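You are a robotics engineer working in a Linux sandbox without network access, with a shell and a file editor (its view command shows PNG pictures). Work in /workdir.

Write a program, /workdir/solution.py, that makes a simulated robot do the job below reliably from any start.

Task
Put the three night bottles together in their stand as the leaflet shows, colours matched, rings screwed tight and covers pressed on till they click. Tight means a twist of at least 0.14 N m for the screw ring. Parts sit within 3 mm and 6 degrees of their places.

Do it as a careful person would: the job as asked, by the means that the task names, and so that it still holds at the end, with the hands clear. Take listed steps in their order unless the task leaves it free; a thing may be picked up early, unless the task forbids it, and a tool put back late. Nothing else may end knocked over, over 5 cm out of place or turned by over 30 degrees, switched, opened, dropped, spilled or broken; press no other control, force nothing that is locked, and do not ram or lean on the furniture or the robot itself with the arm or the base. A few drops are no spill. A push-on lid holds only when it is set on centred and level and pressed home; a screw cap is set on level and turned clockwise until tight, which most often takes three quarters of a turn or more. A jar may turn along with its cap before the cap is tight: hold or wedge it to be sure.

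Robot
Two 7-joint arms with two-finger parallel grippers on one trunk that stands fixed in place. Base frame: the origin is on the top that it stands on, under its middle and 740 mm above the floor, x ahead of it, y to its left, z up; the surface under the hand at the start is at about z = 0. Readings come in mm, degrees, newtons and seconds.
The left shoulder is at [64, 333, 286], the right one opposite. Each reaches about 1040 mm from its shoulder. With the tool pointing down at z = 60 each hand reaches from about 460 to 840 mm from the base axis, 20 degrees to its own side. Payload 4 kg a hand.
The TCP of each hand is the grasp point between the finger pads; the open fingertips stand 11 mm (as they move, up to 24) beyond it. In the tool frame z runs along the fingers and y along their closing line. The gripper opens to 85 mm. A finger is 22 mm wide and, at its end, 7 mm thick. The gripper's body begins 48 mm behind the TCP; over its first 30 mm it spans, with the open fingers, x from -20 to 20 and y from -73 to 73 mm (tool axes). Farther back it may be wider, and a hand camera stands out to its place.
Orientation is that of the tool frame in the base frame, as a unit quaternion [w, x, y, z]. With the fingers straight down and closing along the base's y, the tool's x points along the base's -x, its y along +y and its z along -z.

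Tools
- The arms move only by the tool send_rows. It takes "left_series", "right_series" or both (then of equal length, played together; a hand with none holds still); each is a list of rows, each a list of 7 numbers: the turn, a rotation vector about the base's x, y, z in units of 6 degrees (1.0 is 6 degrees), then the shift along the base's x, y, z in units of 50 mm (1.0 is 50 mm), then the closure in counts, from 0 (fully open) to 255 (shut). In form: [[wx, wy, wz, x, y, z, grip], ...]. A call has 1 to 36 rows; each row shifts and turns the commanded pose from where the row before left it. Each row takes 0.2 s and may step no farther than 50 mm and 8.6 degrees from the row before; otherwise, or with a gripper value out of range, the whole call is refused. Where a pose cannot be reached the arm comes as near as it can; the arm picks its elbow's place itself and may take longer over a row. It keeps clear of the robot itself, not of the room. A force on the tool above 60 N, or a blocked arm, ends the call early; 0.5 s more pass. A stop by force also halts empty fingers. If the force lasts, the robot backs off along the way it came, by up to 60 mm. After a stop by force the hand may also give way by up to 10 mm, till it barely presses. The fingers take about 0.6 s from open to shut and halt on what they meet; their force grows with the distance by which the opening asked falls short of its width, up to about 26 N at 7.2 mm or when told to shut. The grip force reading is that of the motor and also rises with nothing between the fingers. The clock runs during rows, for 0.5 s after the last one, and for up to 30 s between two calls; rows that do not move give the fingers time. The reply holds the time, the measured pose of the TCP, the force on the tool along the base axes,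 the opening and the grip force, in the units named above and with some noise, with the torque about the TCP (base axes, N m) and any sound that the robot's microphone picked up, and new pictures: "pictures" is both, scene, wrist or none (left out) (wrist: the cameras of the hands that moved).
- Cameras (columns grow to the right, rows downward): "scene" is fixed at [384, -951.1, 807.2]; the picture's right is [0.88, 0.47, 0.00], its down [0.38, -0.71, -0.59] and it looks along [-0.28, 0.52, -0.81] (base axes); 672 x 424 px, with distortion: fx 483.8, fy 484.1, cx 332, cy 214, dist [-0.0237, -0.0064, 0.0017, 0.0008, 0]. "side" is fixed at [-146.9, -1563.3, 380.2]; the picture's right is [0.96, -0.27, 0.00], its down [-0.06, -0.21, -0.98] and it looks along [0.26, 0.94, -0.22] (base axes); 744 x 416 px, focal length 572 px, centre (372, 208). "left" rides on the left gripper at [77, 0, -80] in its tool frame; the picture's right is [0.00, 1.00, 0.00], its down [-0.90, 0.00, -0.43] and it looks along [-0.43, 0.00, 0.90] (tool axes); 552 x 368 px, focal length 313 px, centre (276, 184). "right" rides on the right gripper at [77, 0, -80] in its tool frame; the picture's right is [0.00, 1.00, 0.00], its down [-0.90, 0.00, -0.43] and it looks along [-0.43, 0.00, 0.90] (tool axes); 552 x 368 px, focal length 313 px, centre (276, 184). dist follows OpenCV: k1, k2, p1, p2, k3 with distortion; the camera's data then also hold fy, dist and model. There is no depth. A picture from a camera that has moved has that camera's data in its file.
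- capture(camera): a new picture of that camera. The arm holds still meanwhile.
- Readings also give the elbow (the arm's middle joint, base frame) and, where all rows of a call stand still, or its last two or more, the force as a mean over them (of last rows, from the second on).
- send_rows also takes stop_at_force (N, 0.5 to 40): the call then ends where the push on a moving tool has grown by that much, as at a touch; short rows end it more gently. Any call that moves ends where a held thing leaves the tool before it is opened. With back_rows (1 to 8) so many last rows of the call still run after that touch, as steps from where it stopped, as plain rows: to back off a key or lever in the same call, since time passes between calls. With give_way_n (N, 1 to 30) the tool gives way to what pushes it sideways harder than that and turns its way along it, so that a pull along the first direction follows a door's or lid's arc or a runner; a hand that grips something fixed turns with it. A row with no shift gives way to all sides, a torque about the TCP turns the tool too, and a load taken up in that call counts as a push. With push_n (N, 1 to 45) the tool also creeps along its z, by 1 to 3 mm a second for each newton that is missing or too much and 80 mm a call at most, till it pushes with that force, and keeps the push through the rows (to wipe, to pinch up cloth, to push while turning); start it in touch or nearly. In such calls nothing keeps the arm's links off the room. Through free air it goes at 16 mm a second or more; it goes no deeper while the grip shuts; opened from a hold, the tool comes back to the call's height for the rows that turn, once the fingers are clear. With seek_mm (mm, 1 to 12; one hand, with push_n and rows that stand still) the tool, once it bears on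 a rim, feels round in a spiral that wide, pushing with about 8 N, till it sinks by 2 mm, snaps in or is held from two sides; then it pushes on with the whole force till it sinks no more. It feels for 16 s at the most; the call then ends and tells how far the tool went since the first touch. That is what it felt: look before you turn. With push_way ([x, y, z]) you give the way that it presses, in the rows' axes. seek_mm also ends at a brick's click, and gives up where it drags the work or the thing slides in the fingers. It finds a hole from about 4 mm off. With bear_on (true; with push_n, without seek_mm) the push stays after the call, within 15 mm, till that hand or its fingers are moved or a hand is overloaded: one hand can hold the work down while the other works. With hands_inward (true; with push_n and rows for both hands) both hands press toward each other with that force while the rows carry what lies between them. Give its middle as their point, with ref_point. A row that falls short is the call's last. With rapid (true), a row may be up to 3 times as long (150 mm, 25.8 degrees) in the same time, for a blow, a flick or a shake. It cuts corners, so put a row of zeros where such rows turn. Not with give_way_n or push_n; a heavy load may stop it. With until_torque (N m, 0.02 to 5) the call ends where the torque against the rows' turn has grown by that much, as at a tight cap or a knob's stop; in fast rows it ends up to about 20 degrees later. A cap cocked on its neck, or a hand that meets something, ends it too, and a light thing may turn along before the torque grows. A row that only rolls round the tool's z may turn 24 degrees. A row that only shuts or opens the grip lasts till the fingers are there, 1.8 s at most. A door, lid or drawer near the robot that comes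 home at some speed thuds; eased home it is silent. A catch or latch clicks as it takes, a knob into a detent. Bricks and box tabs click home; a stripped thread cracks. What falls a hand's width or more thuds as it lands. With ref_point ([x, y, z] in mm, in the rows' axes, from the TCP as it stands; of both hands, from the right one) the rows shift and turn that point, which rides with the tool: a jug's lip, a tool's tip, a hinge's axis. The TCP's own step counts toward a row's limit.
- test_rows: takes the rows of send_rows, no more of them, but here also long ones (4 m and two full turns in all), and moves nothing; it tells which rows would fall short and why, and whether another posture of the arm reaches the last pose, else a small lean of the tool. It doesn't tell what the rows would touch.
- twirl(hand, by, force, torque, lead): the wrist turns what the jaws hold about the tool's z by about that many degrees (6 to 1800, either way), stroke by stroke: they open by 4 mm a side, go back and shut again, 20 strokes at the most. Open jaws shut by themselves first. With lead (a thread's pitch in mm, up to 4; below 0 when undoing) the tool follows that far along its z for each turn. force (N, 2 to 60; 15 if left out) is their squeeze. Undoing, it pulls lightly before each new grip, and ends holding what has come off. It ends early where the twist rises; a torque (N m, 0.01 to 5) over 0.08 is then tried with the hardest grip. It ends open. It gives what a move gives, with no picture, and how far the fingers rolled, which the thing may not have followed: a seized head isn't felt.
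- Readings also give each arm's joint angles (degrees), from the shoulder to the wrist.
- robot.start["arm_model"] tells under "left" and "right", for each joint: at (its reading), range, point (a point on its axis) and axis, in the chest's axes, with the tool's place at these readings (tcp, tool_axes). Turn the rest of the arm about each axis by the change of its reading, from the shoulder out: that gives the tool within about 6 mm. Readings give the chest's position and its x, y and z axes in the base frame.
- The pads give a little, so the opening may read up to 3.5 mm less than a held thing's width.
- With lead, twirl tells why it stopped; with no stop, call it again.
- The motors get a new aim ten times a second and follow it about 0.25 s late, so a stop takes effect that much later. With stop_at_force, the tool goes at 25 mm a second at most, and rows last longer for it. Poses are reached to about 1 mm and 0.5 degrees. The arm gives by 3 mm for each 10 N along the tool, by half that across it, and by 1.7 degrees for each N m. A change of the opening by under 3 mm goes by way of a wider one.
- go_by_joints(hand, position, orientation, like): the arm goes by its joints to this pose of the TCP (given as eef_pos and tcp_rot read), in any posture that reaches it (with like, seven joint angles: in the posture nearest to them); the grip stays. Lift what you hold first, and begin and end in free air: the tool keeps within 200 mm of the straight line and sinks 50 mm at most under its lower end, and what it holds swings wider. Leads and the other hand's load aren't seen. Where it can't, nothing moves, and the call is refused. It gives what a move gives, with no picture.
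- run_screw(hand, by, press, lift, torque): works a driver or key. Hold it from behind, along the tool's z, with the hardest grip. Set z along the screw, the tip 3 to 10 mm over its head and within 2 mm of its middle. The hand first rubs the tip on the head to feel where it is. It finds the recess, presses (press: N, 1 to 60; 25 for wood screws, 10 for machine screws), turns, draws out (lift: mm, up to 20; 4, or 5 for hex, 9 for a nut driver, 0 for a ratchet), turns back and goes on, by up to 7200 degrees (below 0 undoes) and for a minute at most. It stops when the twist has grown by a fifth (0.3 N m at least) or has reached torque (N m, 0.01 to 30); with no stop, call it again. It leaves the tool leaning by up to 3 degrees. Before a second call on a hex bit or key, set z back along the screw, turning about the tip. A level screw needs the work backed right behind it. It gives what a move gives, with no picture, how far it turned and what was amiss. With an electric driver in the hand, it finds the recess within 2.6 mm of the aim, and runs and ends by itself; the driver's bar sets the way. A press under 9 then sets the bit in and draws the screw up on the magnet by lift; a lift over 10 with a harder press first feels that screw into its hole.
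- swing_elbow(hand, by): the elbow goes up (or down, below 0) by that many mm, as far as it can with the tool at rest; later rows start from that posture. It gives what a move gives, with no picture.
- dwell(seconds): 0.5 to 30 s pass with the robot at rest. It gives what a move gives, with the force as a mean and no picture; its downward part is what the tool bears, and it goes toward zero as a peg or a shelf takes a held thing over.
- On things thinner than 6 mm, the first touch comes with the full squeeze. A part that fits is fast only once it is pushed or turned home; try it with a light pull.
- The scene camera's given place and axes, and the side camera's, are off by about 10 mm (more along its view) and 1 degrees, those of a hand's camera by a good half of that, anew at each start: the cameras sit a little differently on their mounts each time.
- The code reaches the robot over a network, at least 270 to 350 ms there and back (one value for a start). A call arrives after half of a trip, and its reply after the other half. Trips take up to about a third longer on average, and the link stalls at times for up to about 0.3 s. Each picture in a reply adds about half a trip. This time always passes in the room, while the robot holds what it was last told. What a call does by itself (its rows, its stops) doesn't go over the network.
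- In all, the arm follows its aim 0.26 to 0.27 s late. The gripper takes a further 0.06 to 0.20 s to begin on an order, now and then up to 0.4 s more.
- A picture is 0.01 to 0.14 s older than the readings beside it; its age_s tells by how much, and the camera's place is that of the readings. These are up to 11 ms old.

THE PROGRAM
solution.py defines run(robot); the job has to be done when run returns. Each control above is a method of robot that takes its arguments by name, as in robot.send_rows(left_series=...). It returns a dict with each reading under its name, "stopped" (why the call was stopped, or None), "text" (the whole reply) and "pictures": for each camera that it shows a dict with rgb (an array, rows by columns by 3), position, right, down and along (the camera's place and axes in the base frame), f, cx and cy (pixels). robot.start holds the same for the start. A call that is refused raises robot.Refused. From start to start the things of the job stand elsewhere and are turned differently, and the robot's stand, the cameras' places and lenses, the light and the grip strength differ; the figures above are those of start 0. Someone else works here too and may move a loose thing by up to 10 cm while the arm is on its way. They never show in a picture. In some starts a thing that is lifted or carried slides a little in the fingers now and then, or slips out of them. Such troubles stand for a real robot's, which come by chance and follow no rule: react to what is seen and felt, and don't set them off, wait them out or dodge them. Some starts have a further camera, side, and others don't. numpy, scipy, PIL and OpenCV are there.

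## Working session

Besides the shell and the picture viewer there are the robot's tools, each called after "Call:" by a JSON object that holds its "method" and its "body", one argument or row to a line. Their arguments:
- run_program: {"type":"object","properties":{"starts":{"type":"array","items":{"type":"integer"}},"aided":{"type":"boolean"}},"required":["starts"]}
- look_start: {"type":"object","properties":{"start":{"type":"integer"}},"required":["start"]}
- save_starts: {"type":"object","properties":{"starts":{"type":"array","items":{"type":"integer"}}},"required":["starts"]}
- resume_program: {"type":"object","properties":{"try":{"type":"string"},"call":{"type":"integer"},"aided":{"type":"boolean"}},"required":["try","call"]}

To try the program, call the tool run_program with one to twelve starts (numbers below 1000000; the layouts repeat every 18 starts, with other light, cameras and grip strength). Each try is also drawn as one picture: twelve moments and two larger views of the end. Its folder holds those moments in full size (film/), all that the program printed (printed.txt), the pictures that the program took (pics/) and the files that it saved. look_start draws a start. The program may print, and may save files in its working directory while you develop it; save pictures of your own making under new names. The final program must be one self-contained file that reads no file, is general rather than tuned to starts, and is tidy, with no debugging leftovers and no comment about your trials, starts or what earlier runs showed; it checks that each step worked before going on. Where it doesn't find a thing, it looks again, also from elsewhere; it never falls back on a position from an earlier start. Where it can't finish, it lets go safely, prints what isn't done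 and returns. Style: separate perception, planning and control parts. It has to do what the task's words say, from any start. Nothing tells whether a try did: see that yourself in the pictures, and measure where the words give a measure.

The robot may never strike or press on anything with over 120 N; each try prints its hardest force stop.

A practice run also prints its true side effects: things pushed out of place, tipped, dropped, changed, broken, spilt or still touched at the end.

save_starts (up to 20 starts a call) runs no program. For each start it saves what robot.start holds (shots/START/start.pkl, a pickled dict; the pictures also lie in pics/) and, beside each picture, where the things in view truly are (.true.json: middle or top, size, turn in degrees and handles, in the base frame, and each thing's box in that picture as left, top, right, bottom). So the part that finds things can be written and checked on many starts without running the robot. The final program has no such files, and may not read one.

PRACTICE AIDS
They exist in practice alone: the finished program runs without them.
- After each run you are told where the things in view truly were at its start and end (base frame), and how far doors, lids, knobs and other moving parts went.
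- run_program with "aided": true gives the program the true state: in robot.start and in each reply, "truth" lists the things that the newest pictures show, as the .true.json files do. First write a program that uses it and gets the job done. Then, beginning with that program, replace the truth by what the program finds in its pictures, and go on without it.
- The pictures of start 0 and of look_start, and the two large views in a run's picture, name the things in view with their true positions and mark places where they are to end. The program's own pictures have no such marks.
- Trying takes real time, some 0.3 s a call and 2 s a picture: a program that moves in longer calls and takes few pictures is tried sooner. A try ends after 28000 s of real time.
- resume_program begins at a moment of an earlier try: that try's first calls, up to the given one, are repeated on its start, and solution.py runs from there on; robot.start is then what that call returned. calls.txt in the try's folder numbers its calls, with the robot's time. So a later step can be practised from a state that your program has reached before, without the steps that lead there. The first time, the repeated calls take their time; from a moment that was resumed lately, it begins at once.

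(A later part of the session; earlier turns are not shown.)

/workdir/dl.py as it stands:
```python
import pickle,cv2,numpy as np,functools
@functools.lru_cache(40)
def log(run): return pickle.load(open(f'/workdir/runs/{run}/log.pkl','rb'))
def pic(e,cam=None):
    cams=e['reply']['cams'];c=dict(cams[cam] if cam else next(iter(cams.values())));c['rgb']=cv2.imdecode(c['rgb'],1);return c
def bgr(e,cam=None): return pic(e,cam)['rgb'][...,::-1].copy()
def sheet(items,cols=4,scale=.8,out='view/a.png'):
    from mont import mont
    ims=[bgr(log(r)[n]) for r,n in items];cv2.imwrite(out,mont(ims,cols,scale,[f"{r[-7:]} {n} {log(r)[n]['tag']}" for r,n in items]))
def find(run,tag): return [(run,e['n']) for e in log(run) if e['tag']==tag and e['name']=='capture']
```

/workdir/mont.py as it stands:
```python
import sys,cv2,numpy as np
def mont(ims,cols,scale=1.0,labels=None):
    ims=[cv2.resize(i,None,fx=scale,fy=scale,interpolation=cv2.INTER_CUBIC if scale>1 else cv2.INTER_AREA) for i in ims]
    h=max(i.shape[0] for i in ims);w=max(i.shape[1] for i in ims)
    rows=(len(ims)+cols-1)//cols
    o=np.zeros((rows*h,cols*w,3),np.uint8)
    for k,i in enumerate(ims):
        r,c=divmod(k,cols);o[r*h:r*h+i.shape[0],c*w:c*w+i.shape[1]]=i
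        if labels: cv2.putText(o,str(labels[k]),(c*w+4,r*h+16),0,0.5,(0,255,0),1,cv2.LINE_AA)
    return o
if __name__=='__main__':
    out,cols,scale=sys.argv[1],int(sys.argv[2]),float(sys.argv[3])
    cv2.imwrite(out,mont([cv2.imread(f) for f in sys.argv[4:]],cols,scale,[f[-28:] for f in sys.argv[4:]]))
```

Call:
{"method": "run_program", "body": {
  "starts": [26,27,28,29,30,31,32,33],
  "aided": false
}}

```text
start 26: the program ran to its end; ended at 773 s after 342 calls; force stops 0; side effects: none; picture: runs/028_start26/film.png
truly, at the start (base frame, mm): bottle stand middle [194.0, -317.0, 16.0], turned -91.0 degrees; night bottle middle [149.0, -30.0, 57.0], turned -88.0 degrees; vent tube middle [238.0, 49.0, 55.0], turned -88.0 degrees; silicone teat middle [68.0, -578.0, 23.0], turned -77.0 degrees; night bottle middle [151.0, -106.0, 57.0], turned -88.0 degrees; vent tube middle [241.0, -27.0, 55.0], turned -88.0 degrees; silicone teat middle [85.0, -652.0, 23.0], turned -77.0 degrees; night bottle middle [146.0, 46.0, 57.0], turned -88.0 degrees; vent tube middle [243.0, -103.0, 55.0], turned -88.0 degrees; silicone teat middle [103.0, -726.0, 23.0], turned -77.0 degrees; screw ring middle [176.0, -709.0, 14.0], turned 103.0 degrees; teat cover middle [231.0, -618.0, 28.0], turned 103.0 degrees; screw ring middle [141.0, -561.0, 14.0], turned 103.0 degrees; teat cover middle [249.0, -692.0, 28.0], turned 103.0 degrees; screw ring middle [158.0, -635.0, 14.0], turned 103.0 degrees; teat cover middle [214.0, -544.0, 28.0], turned 103.0 degrees
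truly, at the end (base frame, mm): bottle stand middle [194.0, -317.0, 16.0], turned -91.0 degrees; night bottle middle [196.0, -229.0, 61.0], turned -134.0 degrees; vent tube middle [192.0, -406.0, 82.0], turned 165.0 degrees; silicone teat middle [196.0, -229.0, 135.0], turned 37.0 degrees; night bottle middle [195.0, -317.0, 61.0], turned -158.0 degrees; vent tube middle [194.0, -317.0, 82.0], turned -152.0 degrees; silicone teat middle [194.0, -317.0, 135.0], turned 3.0 degrees; night bottle middle [192.0, -406.0, 61.0], turned 153.0 degrees; vent tube middle [196.0, -230.0, 82.0], turned -118.0 degrees; silicone teat middle [192.0, -406.0, 135.0], turned -34.0 degrees; screw ring middle [196.0, -229.0, 112.0], turned 148.0 degrees; teat cover middle [196.0, -229.0, 137.0], turned -161.0 degrees; screw ring middle [195.0, -317.0, 112.0], turned 118.0 degrees; teat cover middle [195.0, -317.0, 137.0], turned 170.0 degrees; screw ring middle [192.0, -406.0, 112.0], turned 80.0 degrees; teat cover middle [192.0, -406.0, 137.0], turned 127.0 degrees

start 27: the program ran to its end; ended at 784 s after 350 calls; force stops 0; side effects: none; picture: runs/028_start27/film.png
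truly, at the start (base frame, mm): bottle stand middle [176.0, -338.0, 16.0], turned -86.0 degrees; night bottle middle [154.0, -30.0, 57.0], turned -89.0 degrees; vent tube middle [244.0, 47.0, 55.0], turned -89.0 degrees; silicone teat middle [126.0, -557.0, 23.0], turned -88.0 degrees; night bottle middle [156.0, -106.0, 57.0], turned -89.0 degrees; vent tube middle [246.0, -28.0, 55.0], turned -89.0 degrees; silicone teat middle [128.0, -633.0, 23.0], turned -88.0 degrees; night bottle middle [152.0, 45.0, 57.0], turned -89.0 degrees; silicone teat middle [130.0, -709.0, 23.0], turned -88.0 degrees; screw ring middle [205.0, -707.0, 14.0], turned 92.0 degrees; teat cover middle [278.0, -629.0, 28.0], turned 92.0 degrees; screw ring middle [201.0, -555.0, 14.0], turned 92.0 degrees; teat cover middle [280.0, -705.0, 28.0], turned 92.0 degrees; screw ring middle [203.0, -631.0, 14.0], turned 92.0 degrees; teat cover middle [276.0, -553.0, 28.0], turned 92.0 degrees; ring tray middle [203.0, -631.0, 6.0], turned -88.0 degrees
truly, at the end (base frame, mm): bottle stand middle [177.0, -338.0, 16.0], turned -86.0 degrees; night bottle middle [171.0, -250.0, 61.0], turned -138.0 degrees; vent tube middle [183.0, -425.0, 82.0], turned 163.0 degrees; silicone teat middle [171.0, -250.0, 135.0], turned 15.0 degrees; night bottle middle [177.0, -337.0, 61.0], turned -168.0 degrees; vent tube middle [177.0, -337.0, 82.0], turned -160.0 degrees; silicone teat middle [177.0, -337.0, 135.0], turned -22.0 degrees; night bottle middle [184.0, -425.0, 61.0], turned 152.0 degrees; vent tube middle [171.0, -250.0, 82.0], turned -109.0 degrees; silicone teat middle [183.0, -425.0, 135.0], turned -51.0 degrees; screw ring middle [171.0, -250.0, 112.0], turned 64.0 degrees; teat cover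 middle [171.0, -250.0, 137.0], turned -179.0 degrees; screw ring middle [177.0, -337.0, 112.0], turned 18.0 degrees; teat cover middle [177.0, -337.0, 137.0], turned 146.0 degrees; screw ring middle [184.0, -425.0, 112.0], turned -16.0 degrees; teat cover middle [184.0, -425.0, 137.0], turned 104.0 degrees

start 28: the program ran to its end; ended at 790 s after 353 calls; force stops 0; side effects: none; picture: runs/028_start28/film.png
truly, at the start (base frame, mm): bottle stand middle [187.0, -335.0, 16.0], turned -82.0 degrees; night bottle middle [166.0, -3.0, 57.0], turned -94.0 degrees; vent tube middle [264.0, 66.0, 55.0], turned -94.0 degrees; silicone teat middle [73.0, -573.0, 23.0], turned -86.0 degrees; night bottle middle [160.0, -78.0, 57.0], turned -94.0 degrees; vent tube middle [258.0, -9.0, 55.0], turned -94.0 degrees; silicone teat middle [78.0, -649.0, 23.0], turned -86.0 degrees; night bottle middle [172.0, 73.0, 57.0], turned -94.0 degrees; vent tube middle [252.0, -85.0, 55.0], turned -94.0 degrees; silicone teat middle [83.0, -725.0, 23.0], turned -86.0 degrees; screw ring middle [158.0, -720.0, 14.0], turned 94.0 degrees; teat cover middle [228.0, -639.0, 28.0], turned 94.0 degrees; screw ring middle [148.0, -568.0, 14.0], turned 94.0 degrees; teat cover middle [233.0, -715.0, 28.0], turned 94.0 degrees; screw ring middle [153.0, -644.0, 14.0], turned 94.0 degrees; teat cover middle [223.0, -563.0, 28.0], turned 94.0 degrees
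truly, at the end (base frame, mm): bottle stand middle [188.0, -335.0, 16.0], turned -82.0 degrees; night bottle middle [176.0, -247.0, 61.0], turned -136.0 degrees; vent tube middle [200.0, -423.0, 82.0], turned 169.0 degrees; silicone teat middle [176.0, -247.0, 135.0], turned 26.0 degrees; night bottle middle [188.0, -335.0, 61.0], turned -166.0 degrees; vent tube middle [188.0, -336.0, 82.0], turned -159.0 degrees; silicone teat middle [188.0, -336.0, 135.0], turned -6.0 degrees; night bottle middle [200.0, -422.0, 61.0], turned 150.0 degrees; vent tube middle [176.0, -247.0, 82.0], turned -118.0 degrees; silicone teat middle [200.0, -423.0, 135.0], turned -44.0 degrees; screw ring middle [176.0, -247.0, 112.0], turned 146.0 degrees; teat cover middle [176.0, -247.0, 137.0], turned -153.0 degrees; screw ring middle [188.0, -335.0, 112.0], turned 14.0 degrees; teat cover middle [188.0, -335.0, 137.0], turned 167.0 degrees; screw ring middle [200.0, -422.0, 112.0], turned 98.0 degrees; teat cover middle [200.0, -422.0, 137.0], turned 111.0 degrees

start 29: the program ran to its end; ended at 845 s after 364 calls; force stops 0; side effects: none; picture: runs/028_start29/film.png
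truly, at the start (base frame, mm): bottle stand middle [195.0, -343.0, 16.0], turned -78.0 degrees; night bottle middle [175.0, 4.0, 57.0], turned -89.0 degrees; vent tube middle [266.0, 82.0, 55.0], turned -89.0 degrees; silicone teat middle [77.0, -562.0, 23.0], turned -87.0 degrees; night bottle middle [177.0, -72.0, 57.0], turned -89.0 degrees; vent tube middle [267.0, 6.0, 55.0], turned -89.0 degrees; silicone teat middle [81.0, -638.0, 23.0], turned -87.0 degrees; night bottle middle [174.0, 80.0, 57.0], turned -89.0 degrees; vent tube middle [269.0, -70.0, 55.0], turned -89.0 degrees; silicone teat middle [84.0, -714.0, 23.0], turned -87.0 degrees; screw ring middle [159.0, -710.0, 14.0], turned 93.0 degrees; teat cover middle [231.0, -631.0, 28.0], turned 93.0 degrees; screw ring middle [152.0, -558.0, 14.0], turned 93.0 degrees; teat cover middle [234.0, -707.0, 28.0], turned 93.0 degrees; screw ring middle [156.0, -634.0, 14.0], turned 93.0 degrees; teat cover middle [227.0, -555.0, 28.0], turned 93.0 degrees
truly, at the end (base frame, mm): bottle stand middle [195.0, -343.0, 16.0], turned -78.0 degrees; night bottle middle [177.0, -257.0, 61.0], turned -141.0 degrees; vent tube middle [214.0, -429.0, 82.0], turned 161.0 degrees; silicone teat middle [177.0, -256.0, 135.0], turned 18.0 degrees; night bottle middle [196.0, -342.0, 61.0], turned -172.0 degrees; vent tube middle [196.0, -342.0, 82.0], turned -163.0 degrees; silicone teat middle [196.0, -343.0, 135.0], turned -16.0 degrees; night bottle middle [214.0, -430.0, 61.0], turned 161.0 degrees; vent tube middle [177.0, -257.0, 82.0], turned -122.0 degrees; silicone teat middle [214.0, -430.0, 135.0], turned -40.0 degrees; screw ring middle [177.0, -257.0, 112.0], turned 143.0 degrees; teat cover middle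 [177.0, -257.0, 137.0], turned -177.0 degrees; screw ring middle [196.0, -342.0, 112.0], turned 15.0 degrees; teat cover middle [196.0, -342.0, 137.0], turned 154.0 degrees; screw ring middle [214.0, -430.0, 112.0], turned 86.0 degrees; teat cover middle [214.0, -430.0, 137.0], turned 116.0 degrees

start 30: the program ran to its end; ended at 830 s after 366 calls; force stops 0; side effects: none; picture: runs/028_start30/film.png
truly, at the start (base frame, mm): bottle stand middle [196.0, -346.0, 16.0], turned -99.0 degrees; night bottle middle [170.0, -19.0, 57.0], turned -97.0 degrees; vent tube middle [270.0, 46.0, 55.0], turned -97.0 degrees; silicone teat middle [94.0, -554.0, 23.0], turned -89.0 degrees; night bottle middle [161.0, -95.0, 57.0], turned -97.0 degrees; vent tube middle [261.0, -30.0, 55.0], turned -97.0 degrees; silicone teat middle [94.0, -630.0, 23.0], turned -89.0 degrees; night bottle middle [178.0, 56.0, 57.0], turned -97.0 degrees; vent tube middle [252.0, -105.0, 55.0], turned -97.0 degrees; silicone teat middle [95.0, -706.0, 23.0], turned -89.0 degrees; screw ring middle [170.0, -705.0, 14.0], turned 91.0 degrees; teat cover middle [244.0, -628.0, 28.0], turned 91.0 degrees; screw ring middle [169.0, -553.0, 14.0], turned 91.0 degrees; teat cover middle [245.0, -704.0, 28.0], turned 91.0 degrees; screw ring middle [169.0, -629.0, 14.0], turned 91.0 degrees; teat cover middle [244.0, -552.0, 28.0], turned 91.0 degrees
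truly, at the end (base frame, mm): bottle stand middle [196.0, -345.0, 16.0], turned -99.0 degrees; night bottle middle [211.0, -257.0, 61.0], turned -154.0 degrees; vent tube middle [183.0, -431.0, 82.0], turned 152.0 degrees; silicone teat middle [210.0, -258.0, 135.0], turned 7.0 degrees; night bottle middle [197.0, -344.0, 61.0], turned -178.0 degrees; vent tube middle [197.0, -344.0, 82.0], turned -163.0 degrees; silicone teat middle [196.0, -344.0, 135.0], turned 5.0 degrees; night bottle middle [183.0, -431.0, 61.0], turned 141.0 degrees; vent tube middle [210.0, -258.0, 82.0], turned -131.0 degrees; silicone teat middle [183.0, -431.0, 135.0], turned -58.0 degrees; screw ring middle [211.0, -257.0, 112.0], turned 51.0 degrees; teat cover middle [211.0, -257.0, 137.0], turned 175.0 degrees; screw ring middle [197.0, -344.0, 112.0], turned 16.0 degrees; teat cover middle [197.0, -344.0, 137.0], turned 152.0 degrees; screw ring middle [183.0, -431.0, 112.0], turned -20.0 degrees; teat cover middle [183.0, -431.0, 137.0], turned 96.0 degrees
Setback with the teat for the red well: it is no longer where it was.

start 31: the program ran to its end; ended at 770 s after 343 calls; force stops 0; side effects: none; picture: runs/028_start31/film.png
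truly, at the start (base frame, mm): bottle stand middle [177.0, -323.0, 16.0], turned -88.0 degrees; night bottle middle [165.0, -34.0, 57.0], turned -90.0 degrees; vent tube middle [258.0, 41.0, 55.0], turned -90.0 degrees; silicone teat middle [85.0, -566.0, 23.0], turned -87.0 degrees; night bottle middle [165.0, -110.0, 57.0], turned -90.0 degrees; vent tube middle [257.0, -35.0, 55.0], turned -90.0 degrees; silicone teat middle [90.0, -642.0, 23.0], turned -87.0 degrees; night bottle middle [166.0, 42.0, 57.0], turned -90.0 degrees; vent tube middle [257.0, -111.0, 55.0], turned -90.0 degrees; silicone teat middle [94.0, -718.0, 23.0], turned -87.0 degrees; screw ring middle [169.0, -713.0, 14.0], turned 93.0 degrees; teat cover middle [240.0, -633.0, 28.0], turned 93.0 degrees; screw ring middle [160.0, -562.0, 14.0], turned 93.0 degrees; teat cover middle [244.0, -709.0, 28.0], turned 93.0 degrees; screw ring middle [165.0, -638.0, 14.0], turned 93.0 degrees; teat cover middle [235.0, -557.0, 28.0], turned 93.0 degrees
truly, at the end (base frame, mm): bottle stand middle [177.0, -323.0, 16.0], turned -88.0 degrees; night bottle middle [172.0, -235.0, 61.0], turned -130.0 degrees; vent tube middle [181.0, -412.0, 82.0], turned 167.0 degrees; silicone teat middle [173.0, -236.0, 135.0], turned 27.0 degrees; night bottle middle [177.0, -323.0, 61.0], turned -158.0 degrees; vent tube middle [176.0, -323.0, 82.0], turned -146.0 degrees; silicone teat middle [177.0, -323.0, 135.0], turned -5.0 degrees; night bottle middle [181.0, -412.0, 61.0], turned 153.0 degrees; vent tube middle [173.0, -236.0, 82.0], turned -107.0 degrees; silicone teat middle [181.0, -412.0, 135.0], turned -44.0 degrees; screw ring middle [172.0, -235.0, 112.0], turned 149.0 degrees; teat cover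 middle [172.0, -235.0, 137.0], turned -164.0 degrees; screw ring middle [177.0, -323.0, 112.0], turned 25.0 degrees; teat cover middle [177.0, -323.0, 137.0], turned 167.0 degrees; screw ring middle [181.0, -412.0, 112.0], turned -17.0 degrees; teat cover middle [181.0, -412.0, 137.0], turned 111.0 degrees

start 32: the program ran to its end; ended at 880 s after 400 calls; force stops 0; side effects: none; picture: runs/028_start32/film.png
truly, at the start (base frame, mm): bottle stand middle [179.0, -332.0, 16.0], turned -96.0 degrees; night bottle middle [152.0, -15.0, 57.0], turned -97.0 degrees; vent tube middle [253.0, 49.0, 55.0], turned -97.0 degrees; silicone teat middle [82.0, -576.0, 23.0], turned -80.0 degrees; night bottle middle [143.0, -90.0, 57.0], turned -97.0 degrees; vent tube middle [244.0, -27.0, 55.0], turned -97.0 degrees; silicone teat middle [95.0, -651.0, 23.0], turned -80.0 degrees; night bottle middle [162.0, 60.0, 57.0], turned -97.0 degrees; vent tube middle [234.0, -102.0, 55.0], turned -97.0 degrees; silicone teat middle [109.0, -726.0, 23.0], turned -80.0 degrees; screw ring middle [183.0, -712.0, 14.0], turned 100.0 degrees; teat cover middle [243.0, -624.0, 28.0], turned 100.0 degrees; screw ring middle [155.0, -563.0, 14.0], turned 100.0 degrees; teat cover middle [257.0, -699.0, 28.0], turned 100.0 degrees; screw ring middle [169.0, -638.0, 14.0], turned 100.0 degrees; teat cover middle [229.0, -549.0, 28.0], turned 100.0 degrees
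truly, at the end (base frame, mm): bottle stand middle [179.0, -331.0, 16.0], turned -96.0 degrees; night bottle middle [188.0, -243.0, 61.0], turned -145.0 degrees; vent tube middle [170.0, -419.0, 82.0], turned 143.0 degrees; silicone teat middle [188.0, -243.0, 135.0], turned 4.0 degrees; night bottle middle [180.0, -332.0, 61.0], turned -177.0 degrees; vent tube middle [180.0, -332.0, 82.0], turned -164.0 degrees; silicone teat middle [180.0, -332.0, 135.0], turned -3.0 degrees; night bottle middle [170.0, -420.0, 61.0], turned 139.0 degrees; vent tube middle [188.0, -243.0, 82.0], turned -128.0 degrees; silicone teat middle [170.0, -419.0, 135.0], turned -51.0 degrees; screw ring middle [188.0, -243.0, 112.0], turned 142.0 degrees; teat cover middle [188.0, -243.0, 137.0], turned -163.0 degrees; screw ring middle [180.0, -332.0, 112.0], turned 117.0 degrees; teat cover middle [180.0, -332.0, 137.0], turned 162.0 degrees; screw ring middle [169.0, -420.0, 112.0], turned 72.0 degrees; teat cover middle [169.0, -420.0, 137.0], turned 114.0 degrees
Setback with the teat for the yellow well: it is no longer where it was.

start 33: the program ran to its end; ended at 760 s after 342 calls; force stops 0; side effects: none; picture: runs/028_start33/film.png
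truly, at the start (base frame, mm): bottle stand middle [195.0, -345.0, 16.0], turned -88.0 degrees; night bottle middle [153.0, -27.0, 57.0], turned -90.0 degrees; vent tube middle [245.0, 48.0, 55.0], turned -90.0 degrees; silicone teat middle [88.0, -562.0, 23.0], turned -86.0 degrees; night bottle middle [152.0, -103.0, 57.0], turned -90.0 degrees; vent tube middle [245.0, -28.0, 55.0], turned -90.0 degrees; silicone teat middle [93.0, -638.0, 23.0], turned -86.0 degrees; night bottle middle [153.0, 49.0, 57.0], turned -90.0 degrees; vent tube middle [244.0, -104.0, 55.0], turned -90.0 degrees; silicone teat middle [97.0, -714.0, 23.0], turned -86.0 degrees; screw ring middle [172.0, -709.0, 14.0], turned 94.0 degrees; teat cover middle [242.0, -629.0, 28.0], turned 94.0 degrees; screw ring middle [163.0, -558.0, 14.0], turned 94.0 degrees; teat cover middle [247.0, -704.0, 28.0], turned 94.0 degrees; screw ring middle [167.0, -633.0, 14.0], turned 94.0 degrees; teat cover middle [237.0, -553.0, 28.0], turned 94.0 degrees
truly, at the end (base frame, mm): bottle stand middle [195.0, -344.0, 16.0], turned -88.0 degrees; night bottle middle [191.0, -256.0, 61.0], turned -143.0 degrees; vent tube middle [198.0, -431.0, 82.0], turned 156.0 degrees; silicone teat middle [191.0, -257.0, 135.0], turned 15.0 degrees; night bottle middle [196.0, -344.0, 61.0], turned -171.0 degrees; vent tube middle [196.0, -344.0, 82.0], turned -163.0 degrees; silicone teat middle [196.0, -344.0, 135.0], turned -15.0 degrees; night bottle middle [198.0, -432.0, 61.0], turned 146.0 degrees; vent tube middle [191.0, -257.0, 82.0], turned -120.0 degrees; silicone teat middle [198.0, -431.0, 135.0], turned -50.0 degrees; screw ring middle [191.0, -256.0, 112.0], turned 53.0 degrees; teat cover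 middle [191.0, -256.0, 137.0], turned -176.0 degrees; screw ring middle [196.0, -344.0, 112.0], turned 14.0 degrees; teat cover middle [196.0, -344.0, 137.0], turned 154.0 degrees; screw ring middle [198.0, -432.0, 112.0], turned -17.0 degrees; teat cover middle [198.0, -432.0, 137.0], turned 111.0 degrees
```

```bash
cd /workdir && cp solution.py /tmp/final_028.py; python3 - <<'EOF'
import cv2,glob
from mont import mont
ims=[cv2.imread(f'runs/028_start{s}/film.png')[600:,:640] for s in range(26,34)]
cv2.imwrite('view/a.png',mont(ims,3,.72,[str(s) for s in range(26,34)]))
EOF
grep -n "until_torque" runs/028_start26/calls.txt | cut -c1-260 | head -5; python3 - <<'EOF'
from dl import *
for run in ['025_start8','026_start8','027_start14','027_start12','027_start13']:
    L=log(run);out=[];prev=None
    for i,e in enumerate(L):
        if e['tag']=='screw' and e['name']=='send_rows' and 'until_torque' in str(e.get('kw',e.get('args',''))):
            r=e['reply'];out.append(f"{r['right_ft_torque'][2]:.2f}"+('!' if r['stopped'] else ''))
        if e['tag'] in('screw',) and e['name']=='capture':
            p=e['reply']['right_eef_pos'];t=min((t for t in e['reply']['truth'] if t['name']=='screw ring'),key=lambda t:np.hypot(t['centre'][0]-p[0],t['centre'][1]-p[1]))
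            out.append(f"[z={t['centre'][2]} {t.get('foot_top_z')} yaw={t['yaw']}]\n   ")
    print(run,'\n   ',*out)
print(L[5].keys())
EOF
```

```text
025_start8 
    0.02 -0.03 0.05 0.07 0.00! 0.06 -0.02 0.02 0.03 0.01!
026_start8 
    0.03 0.00 -0.01 0.04 0.00! 0.03 0.00 0.03 0.07 0.00! 0.05 0.05 0.00 0.06 0.01!
027_start14 
    0.00 0.01 0.02 0.06 -0.01! 0.00 0.03 0.02 0.08 0.00! 0.04 0.06 0.04 0.08 0.03!
027_start12 
    0.03 0.05 0.05 0.06 0.00! 0.01 0.00 0.06 0.06 0.03! 0.06 0.00 0.04 0.09 0.00!
027_start13 
    0.03 0.02 0.07 0.07 0.00! 0.01 0.04 -0.02 0.06 0.04! 0.03 0.00 0.00 0.04 0.01!
dict_keys(['n', 'name', 'kw', 'reply', 'tag', 'real'])
```

View /workdir/view/a.png

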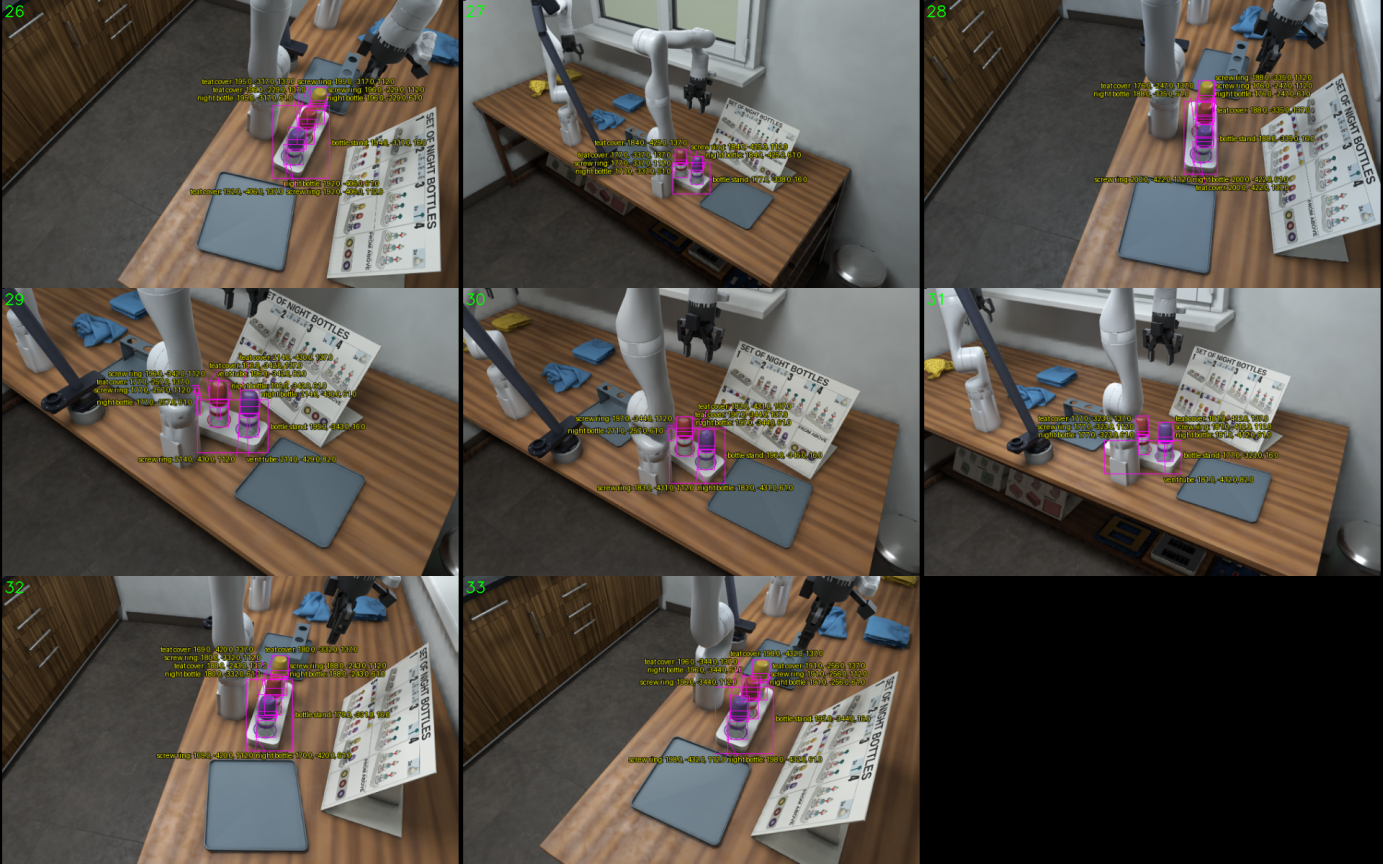

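```bash
cd /workdir; ls; cmp solution.py /tmp/final_028.py && echo same; wc -l solution.py; ls runs 2>/dev/null | tail -5; cat cs.py
```

```text
__pycache__
build.py
cs.py
dc.py
devlib.py
devrobot.py
devtail.py
dl.py
dp.py
dump.py
dv.py
ed.py
exp_ring.py
geo.py
inject.py
kin.py
mont.py
nt.sh
pics
replay.py
runs
shots
solution.py
src
start0
state.py
t_acc.py
t_cal.py
t_cal2.py
t_cmd.py
t_col.py
t_cov.py
t_elb.py
t_fall.py
t_find.py
t_fs.py
t_hand.py
t_kin.py
t_low.py
t_mask.py
t_mc.py
t_mem.py
t_noise.py
t_ov.py
t_plan.py
t_prof.py
t_rev.py
t_rev2.py
t_route.py
t_screw.py
t_slide.py
t_teat.py
t_teat2.py
t_tune.py
t_tune2.py
t_w.py
t_x.py
tr.sh
view
same
2029 solution.py
028_start29
028_start30
028_start31
028_start32
028_start33
"""cs.py run call call ... : sheet of the pictures of a clean run's capture calls (a-b for a range)."""
import sys,cv2,glob
from mont import mont
run=sys.argv[1];C=[l.split() for l in open(f'/workdir/runs/{run}/calls.txt')];caps=[int(c[0]) for c in C if c[3]=='capture'];T={int(c[0]):c[1] for c in C}
F=[f for f in sorted(glob.glob(f'/workdir/runs/{run}/pics/*.png'),key=lambda f:int(f.split('/')[-1].split('_')[0])) if not f.split('/')[-1].startswith('000_')];assert len(F)==len(caps),(len(F),len(caps))
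want=[]
for a in sys.argv[2:]:
    lo,hi=map(int,(a.split('-')*2)[:2]);want+=[c for c in caps if lo<=c<=hi]
cv2.imwrite('/workdir/view/a.png',mont([cv2.imread(F[caps.index(c)]) for c in want],4,.62,[f'{c} {T[c]}s' for c in want]))
```

```bash
cd /workdir; ls runs/028_start26 runs/028_start26/film; cat runs/028_start26/printed.txt | tail -30; tail -30 runs/028_start26/calls.txt; grep -n "until_torque" -B25 -A25 src/*.py | head -220
```

```text
runs/028_start26:
calls.txt
film
film.png
pics
printed.txt
solution.py

runs/028_start26/film:
00_0s.png
01_29s.png
02_57s.png
03_116s.png
04_155s.png
05_195s.png
06_246s.png
07_309s.png
08_391s.png
09_511s.png
10_632s.png
11_773s.png
313 717.5 s send_rows
314 717.7 s capture
315 720.8 s send_rows
316 721.1 s capture
317 723.5 s send_rows
318 725.5 s send_rows
319 727.7 s send_rows
320 728.0 s capture
321 733.0 s send_rows
322 733.2 s capture
323 734.8 s send_rows
324 735.1 s capture
325 739.0 s send_rows
326 740.4 s send_rows
327 742.4 s send_rows
328 743.6 s send_rows
329 747.5 s send_rows
330 747.8 s capture
331 750.9 s send_rows
332 751.1 s capture
333 753.5 s send_rows
334 755.3 s send_rows
335 757.5 s send_rows
336 757.8 s capture
337 761.0 s send_rows
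338 761.2 s capture
339 765.8 s send_rows
340 766.1 s capture
341 767.8 s send_rows
342 772.4 s send_rows
src/f_job.py-483-    # ---- fastening ----
src/f_job.py-484-
src/f_job.py-485-    def fasten(self, part):
src/f_job.py-486-        """Screw a ring tight or press a cover on."""
src/f_job.py-487-        try:
src/f_job.py-488-            {RING: self.screw, COVER: self.click}[part.shape](part)
src/f_job.py-489-        except Trouble:
src/f_job.py-490-            self.arm.let_go(60.0, self.arm.pose.raised(55))
src/f_job.py-491-            raise
src/f_job.py-492-        self.bench.fast.add(part)
src/f_job.py-493-
src/f_job.py-494-    def screw(self, ring):
src/f_job.py-495-        """Turn a ring stroke by stroke till it is tight. The push wedges the bottle in its well."""
src/f_job.py-496-        arm, seat = self.arm, SCREWING_SEAT
src/f_job.py-497-        run = self.planner([ring, *self.near(ring.middle)]).stroke(ring)
src/f_job.py-498-        if len(run) < 6:
src/f_job.py-499-            raise Trouble("there is no room to turn it")
src/f_job.py-500-        azimuths, turned = np.linspace(run[0], run[-1], int((run[0] - run[-1]) / 7.5) + 2), 0.0
src/f_job.py-501-        self.travel(grip_on(ring, seat, SLANT, run[0]).raised(55), seat.opening)
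src/f_job.py-502-        while turned < 900:
src/f_job.py-503-            way = [grip_on(ring, seat, SLANT, azimuth) for azimuth in azimuths]
src/f_job.py-504-            arm.reach(way[0], step=12.0)
src/f_job.py-505-            arm.move(SHUT)
src/f_job.py-506-            if abs(arm.width - seat.width) > 8:
src/f_job.py-507-                raise Trouble(f"the fingers closed to {arm.width:.0f} mm on it")
src/f_job.py:508:            tight = arm.move(*way[1:], push_n=30.0, push_way=DOWN, until_torque=SCREW_TORQUE)
src/f_job.py-509-            stroke = max(wrap(run[0] - arm.pose.azimuth), 0.0)
src/f_job.py-510-            turned += max(stroke, 60.0 * tight)
src/f_job.py-511-            level = max(ring.pose.p[2] - THREAD_PITCH * stroke / 360, TIGHT_RING_LEVEL)
src/f_job.py-512-            ring.pose = standing(at_height(ring.pose.p, level))
src/f_job.py-513-            back = [grip_on(ring, seat, SLANT, azimuth).raised(2) for azimuth in azimuths[::-1]
src/f_job.py-514-                    if wrap(azimuth - arm.pose.azimuth) > -2]
src/f_job.py-515-            if tight:
src/f_job.py-516-                arm.let_go(seat.opening, back[0].raised(55))
src/f_job.py-517-                if self.sunk_to(ring, TIGHT_RING_LEVEL):
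src/f_job.py-518-                    return
src/f_job.py-519-                arm.move(*[pose.raised(55) for pose in back])
src/f_job.py-520-            else:
src/f_job.py-521-                arm.let_go(seat.opening, *back)
src/f_job.py-522-        raise Trouble("it doesn't come tight")
src/f_job.py-523-
src/f_job.py-524-    def sunk_to(self, part, level):
src/f_job.py-525-        """Tells if a part in its place is seen to have come down to this level."""
src/f_job.py-526-        pose, sure = track(part, [self.arm.look()], Freedom((2, 2, 3)))
src/f_job.py-527-        if sure > 0.3:
src/f_job.py-528-            part.pose = standing(at_height(pose.p, part.pose.p[2]))
src/f_job.py-529-        return sure > 0.3 and pose.p[2] < level + 1.6
src/f_job.py-530-
src/f_job.py-531-    def press_home(self, force):
src/f_job.py-532-        """Press down on a cover; tells if it clicked."""
src/f_job.py-533-        for newtons in (force, force + 8):
```

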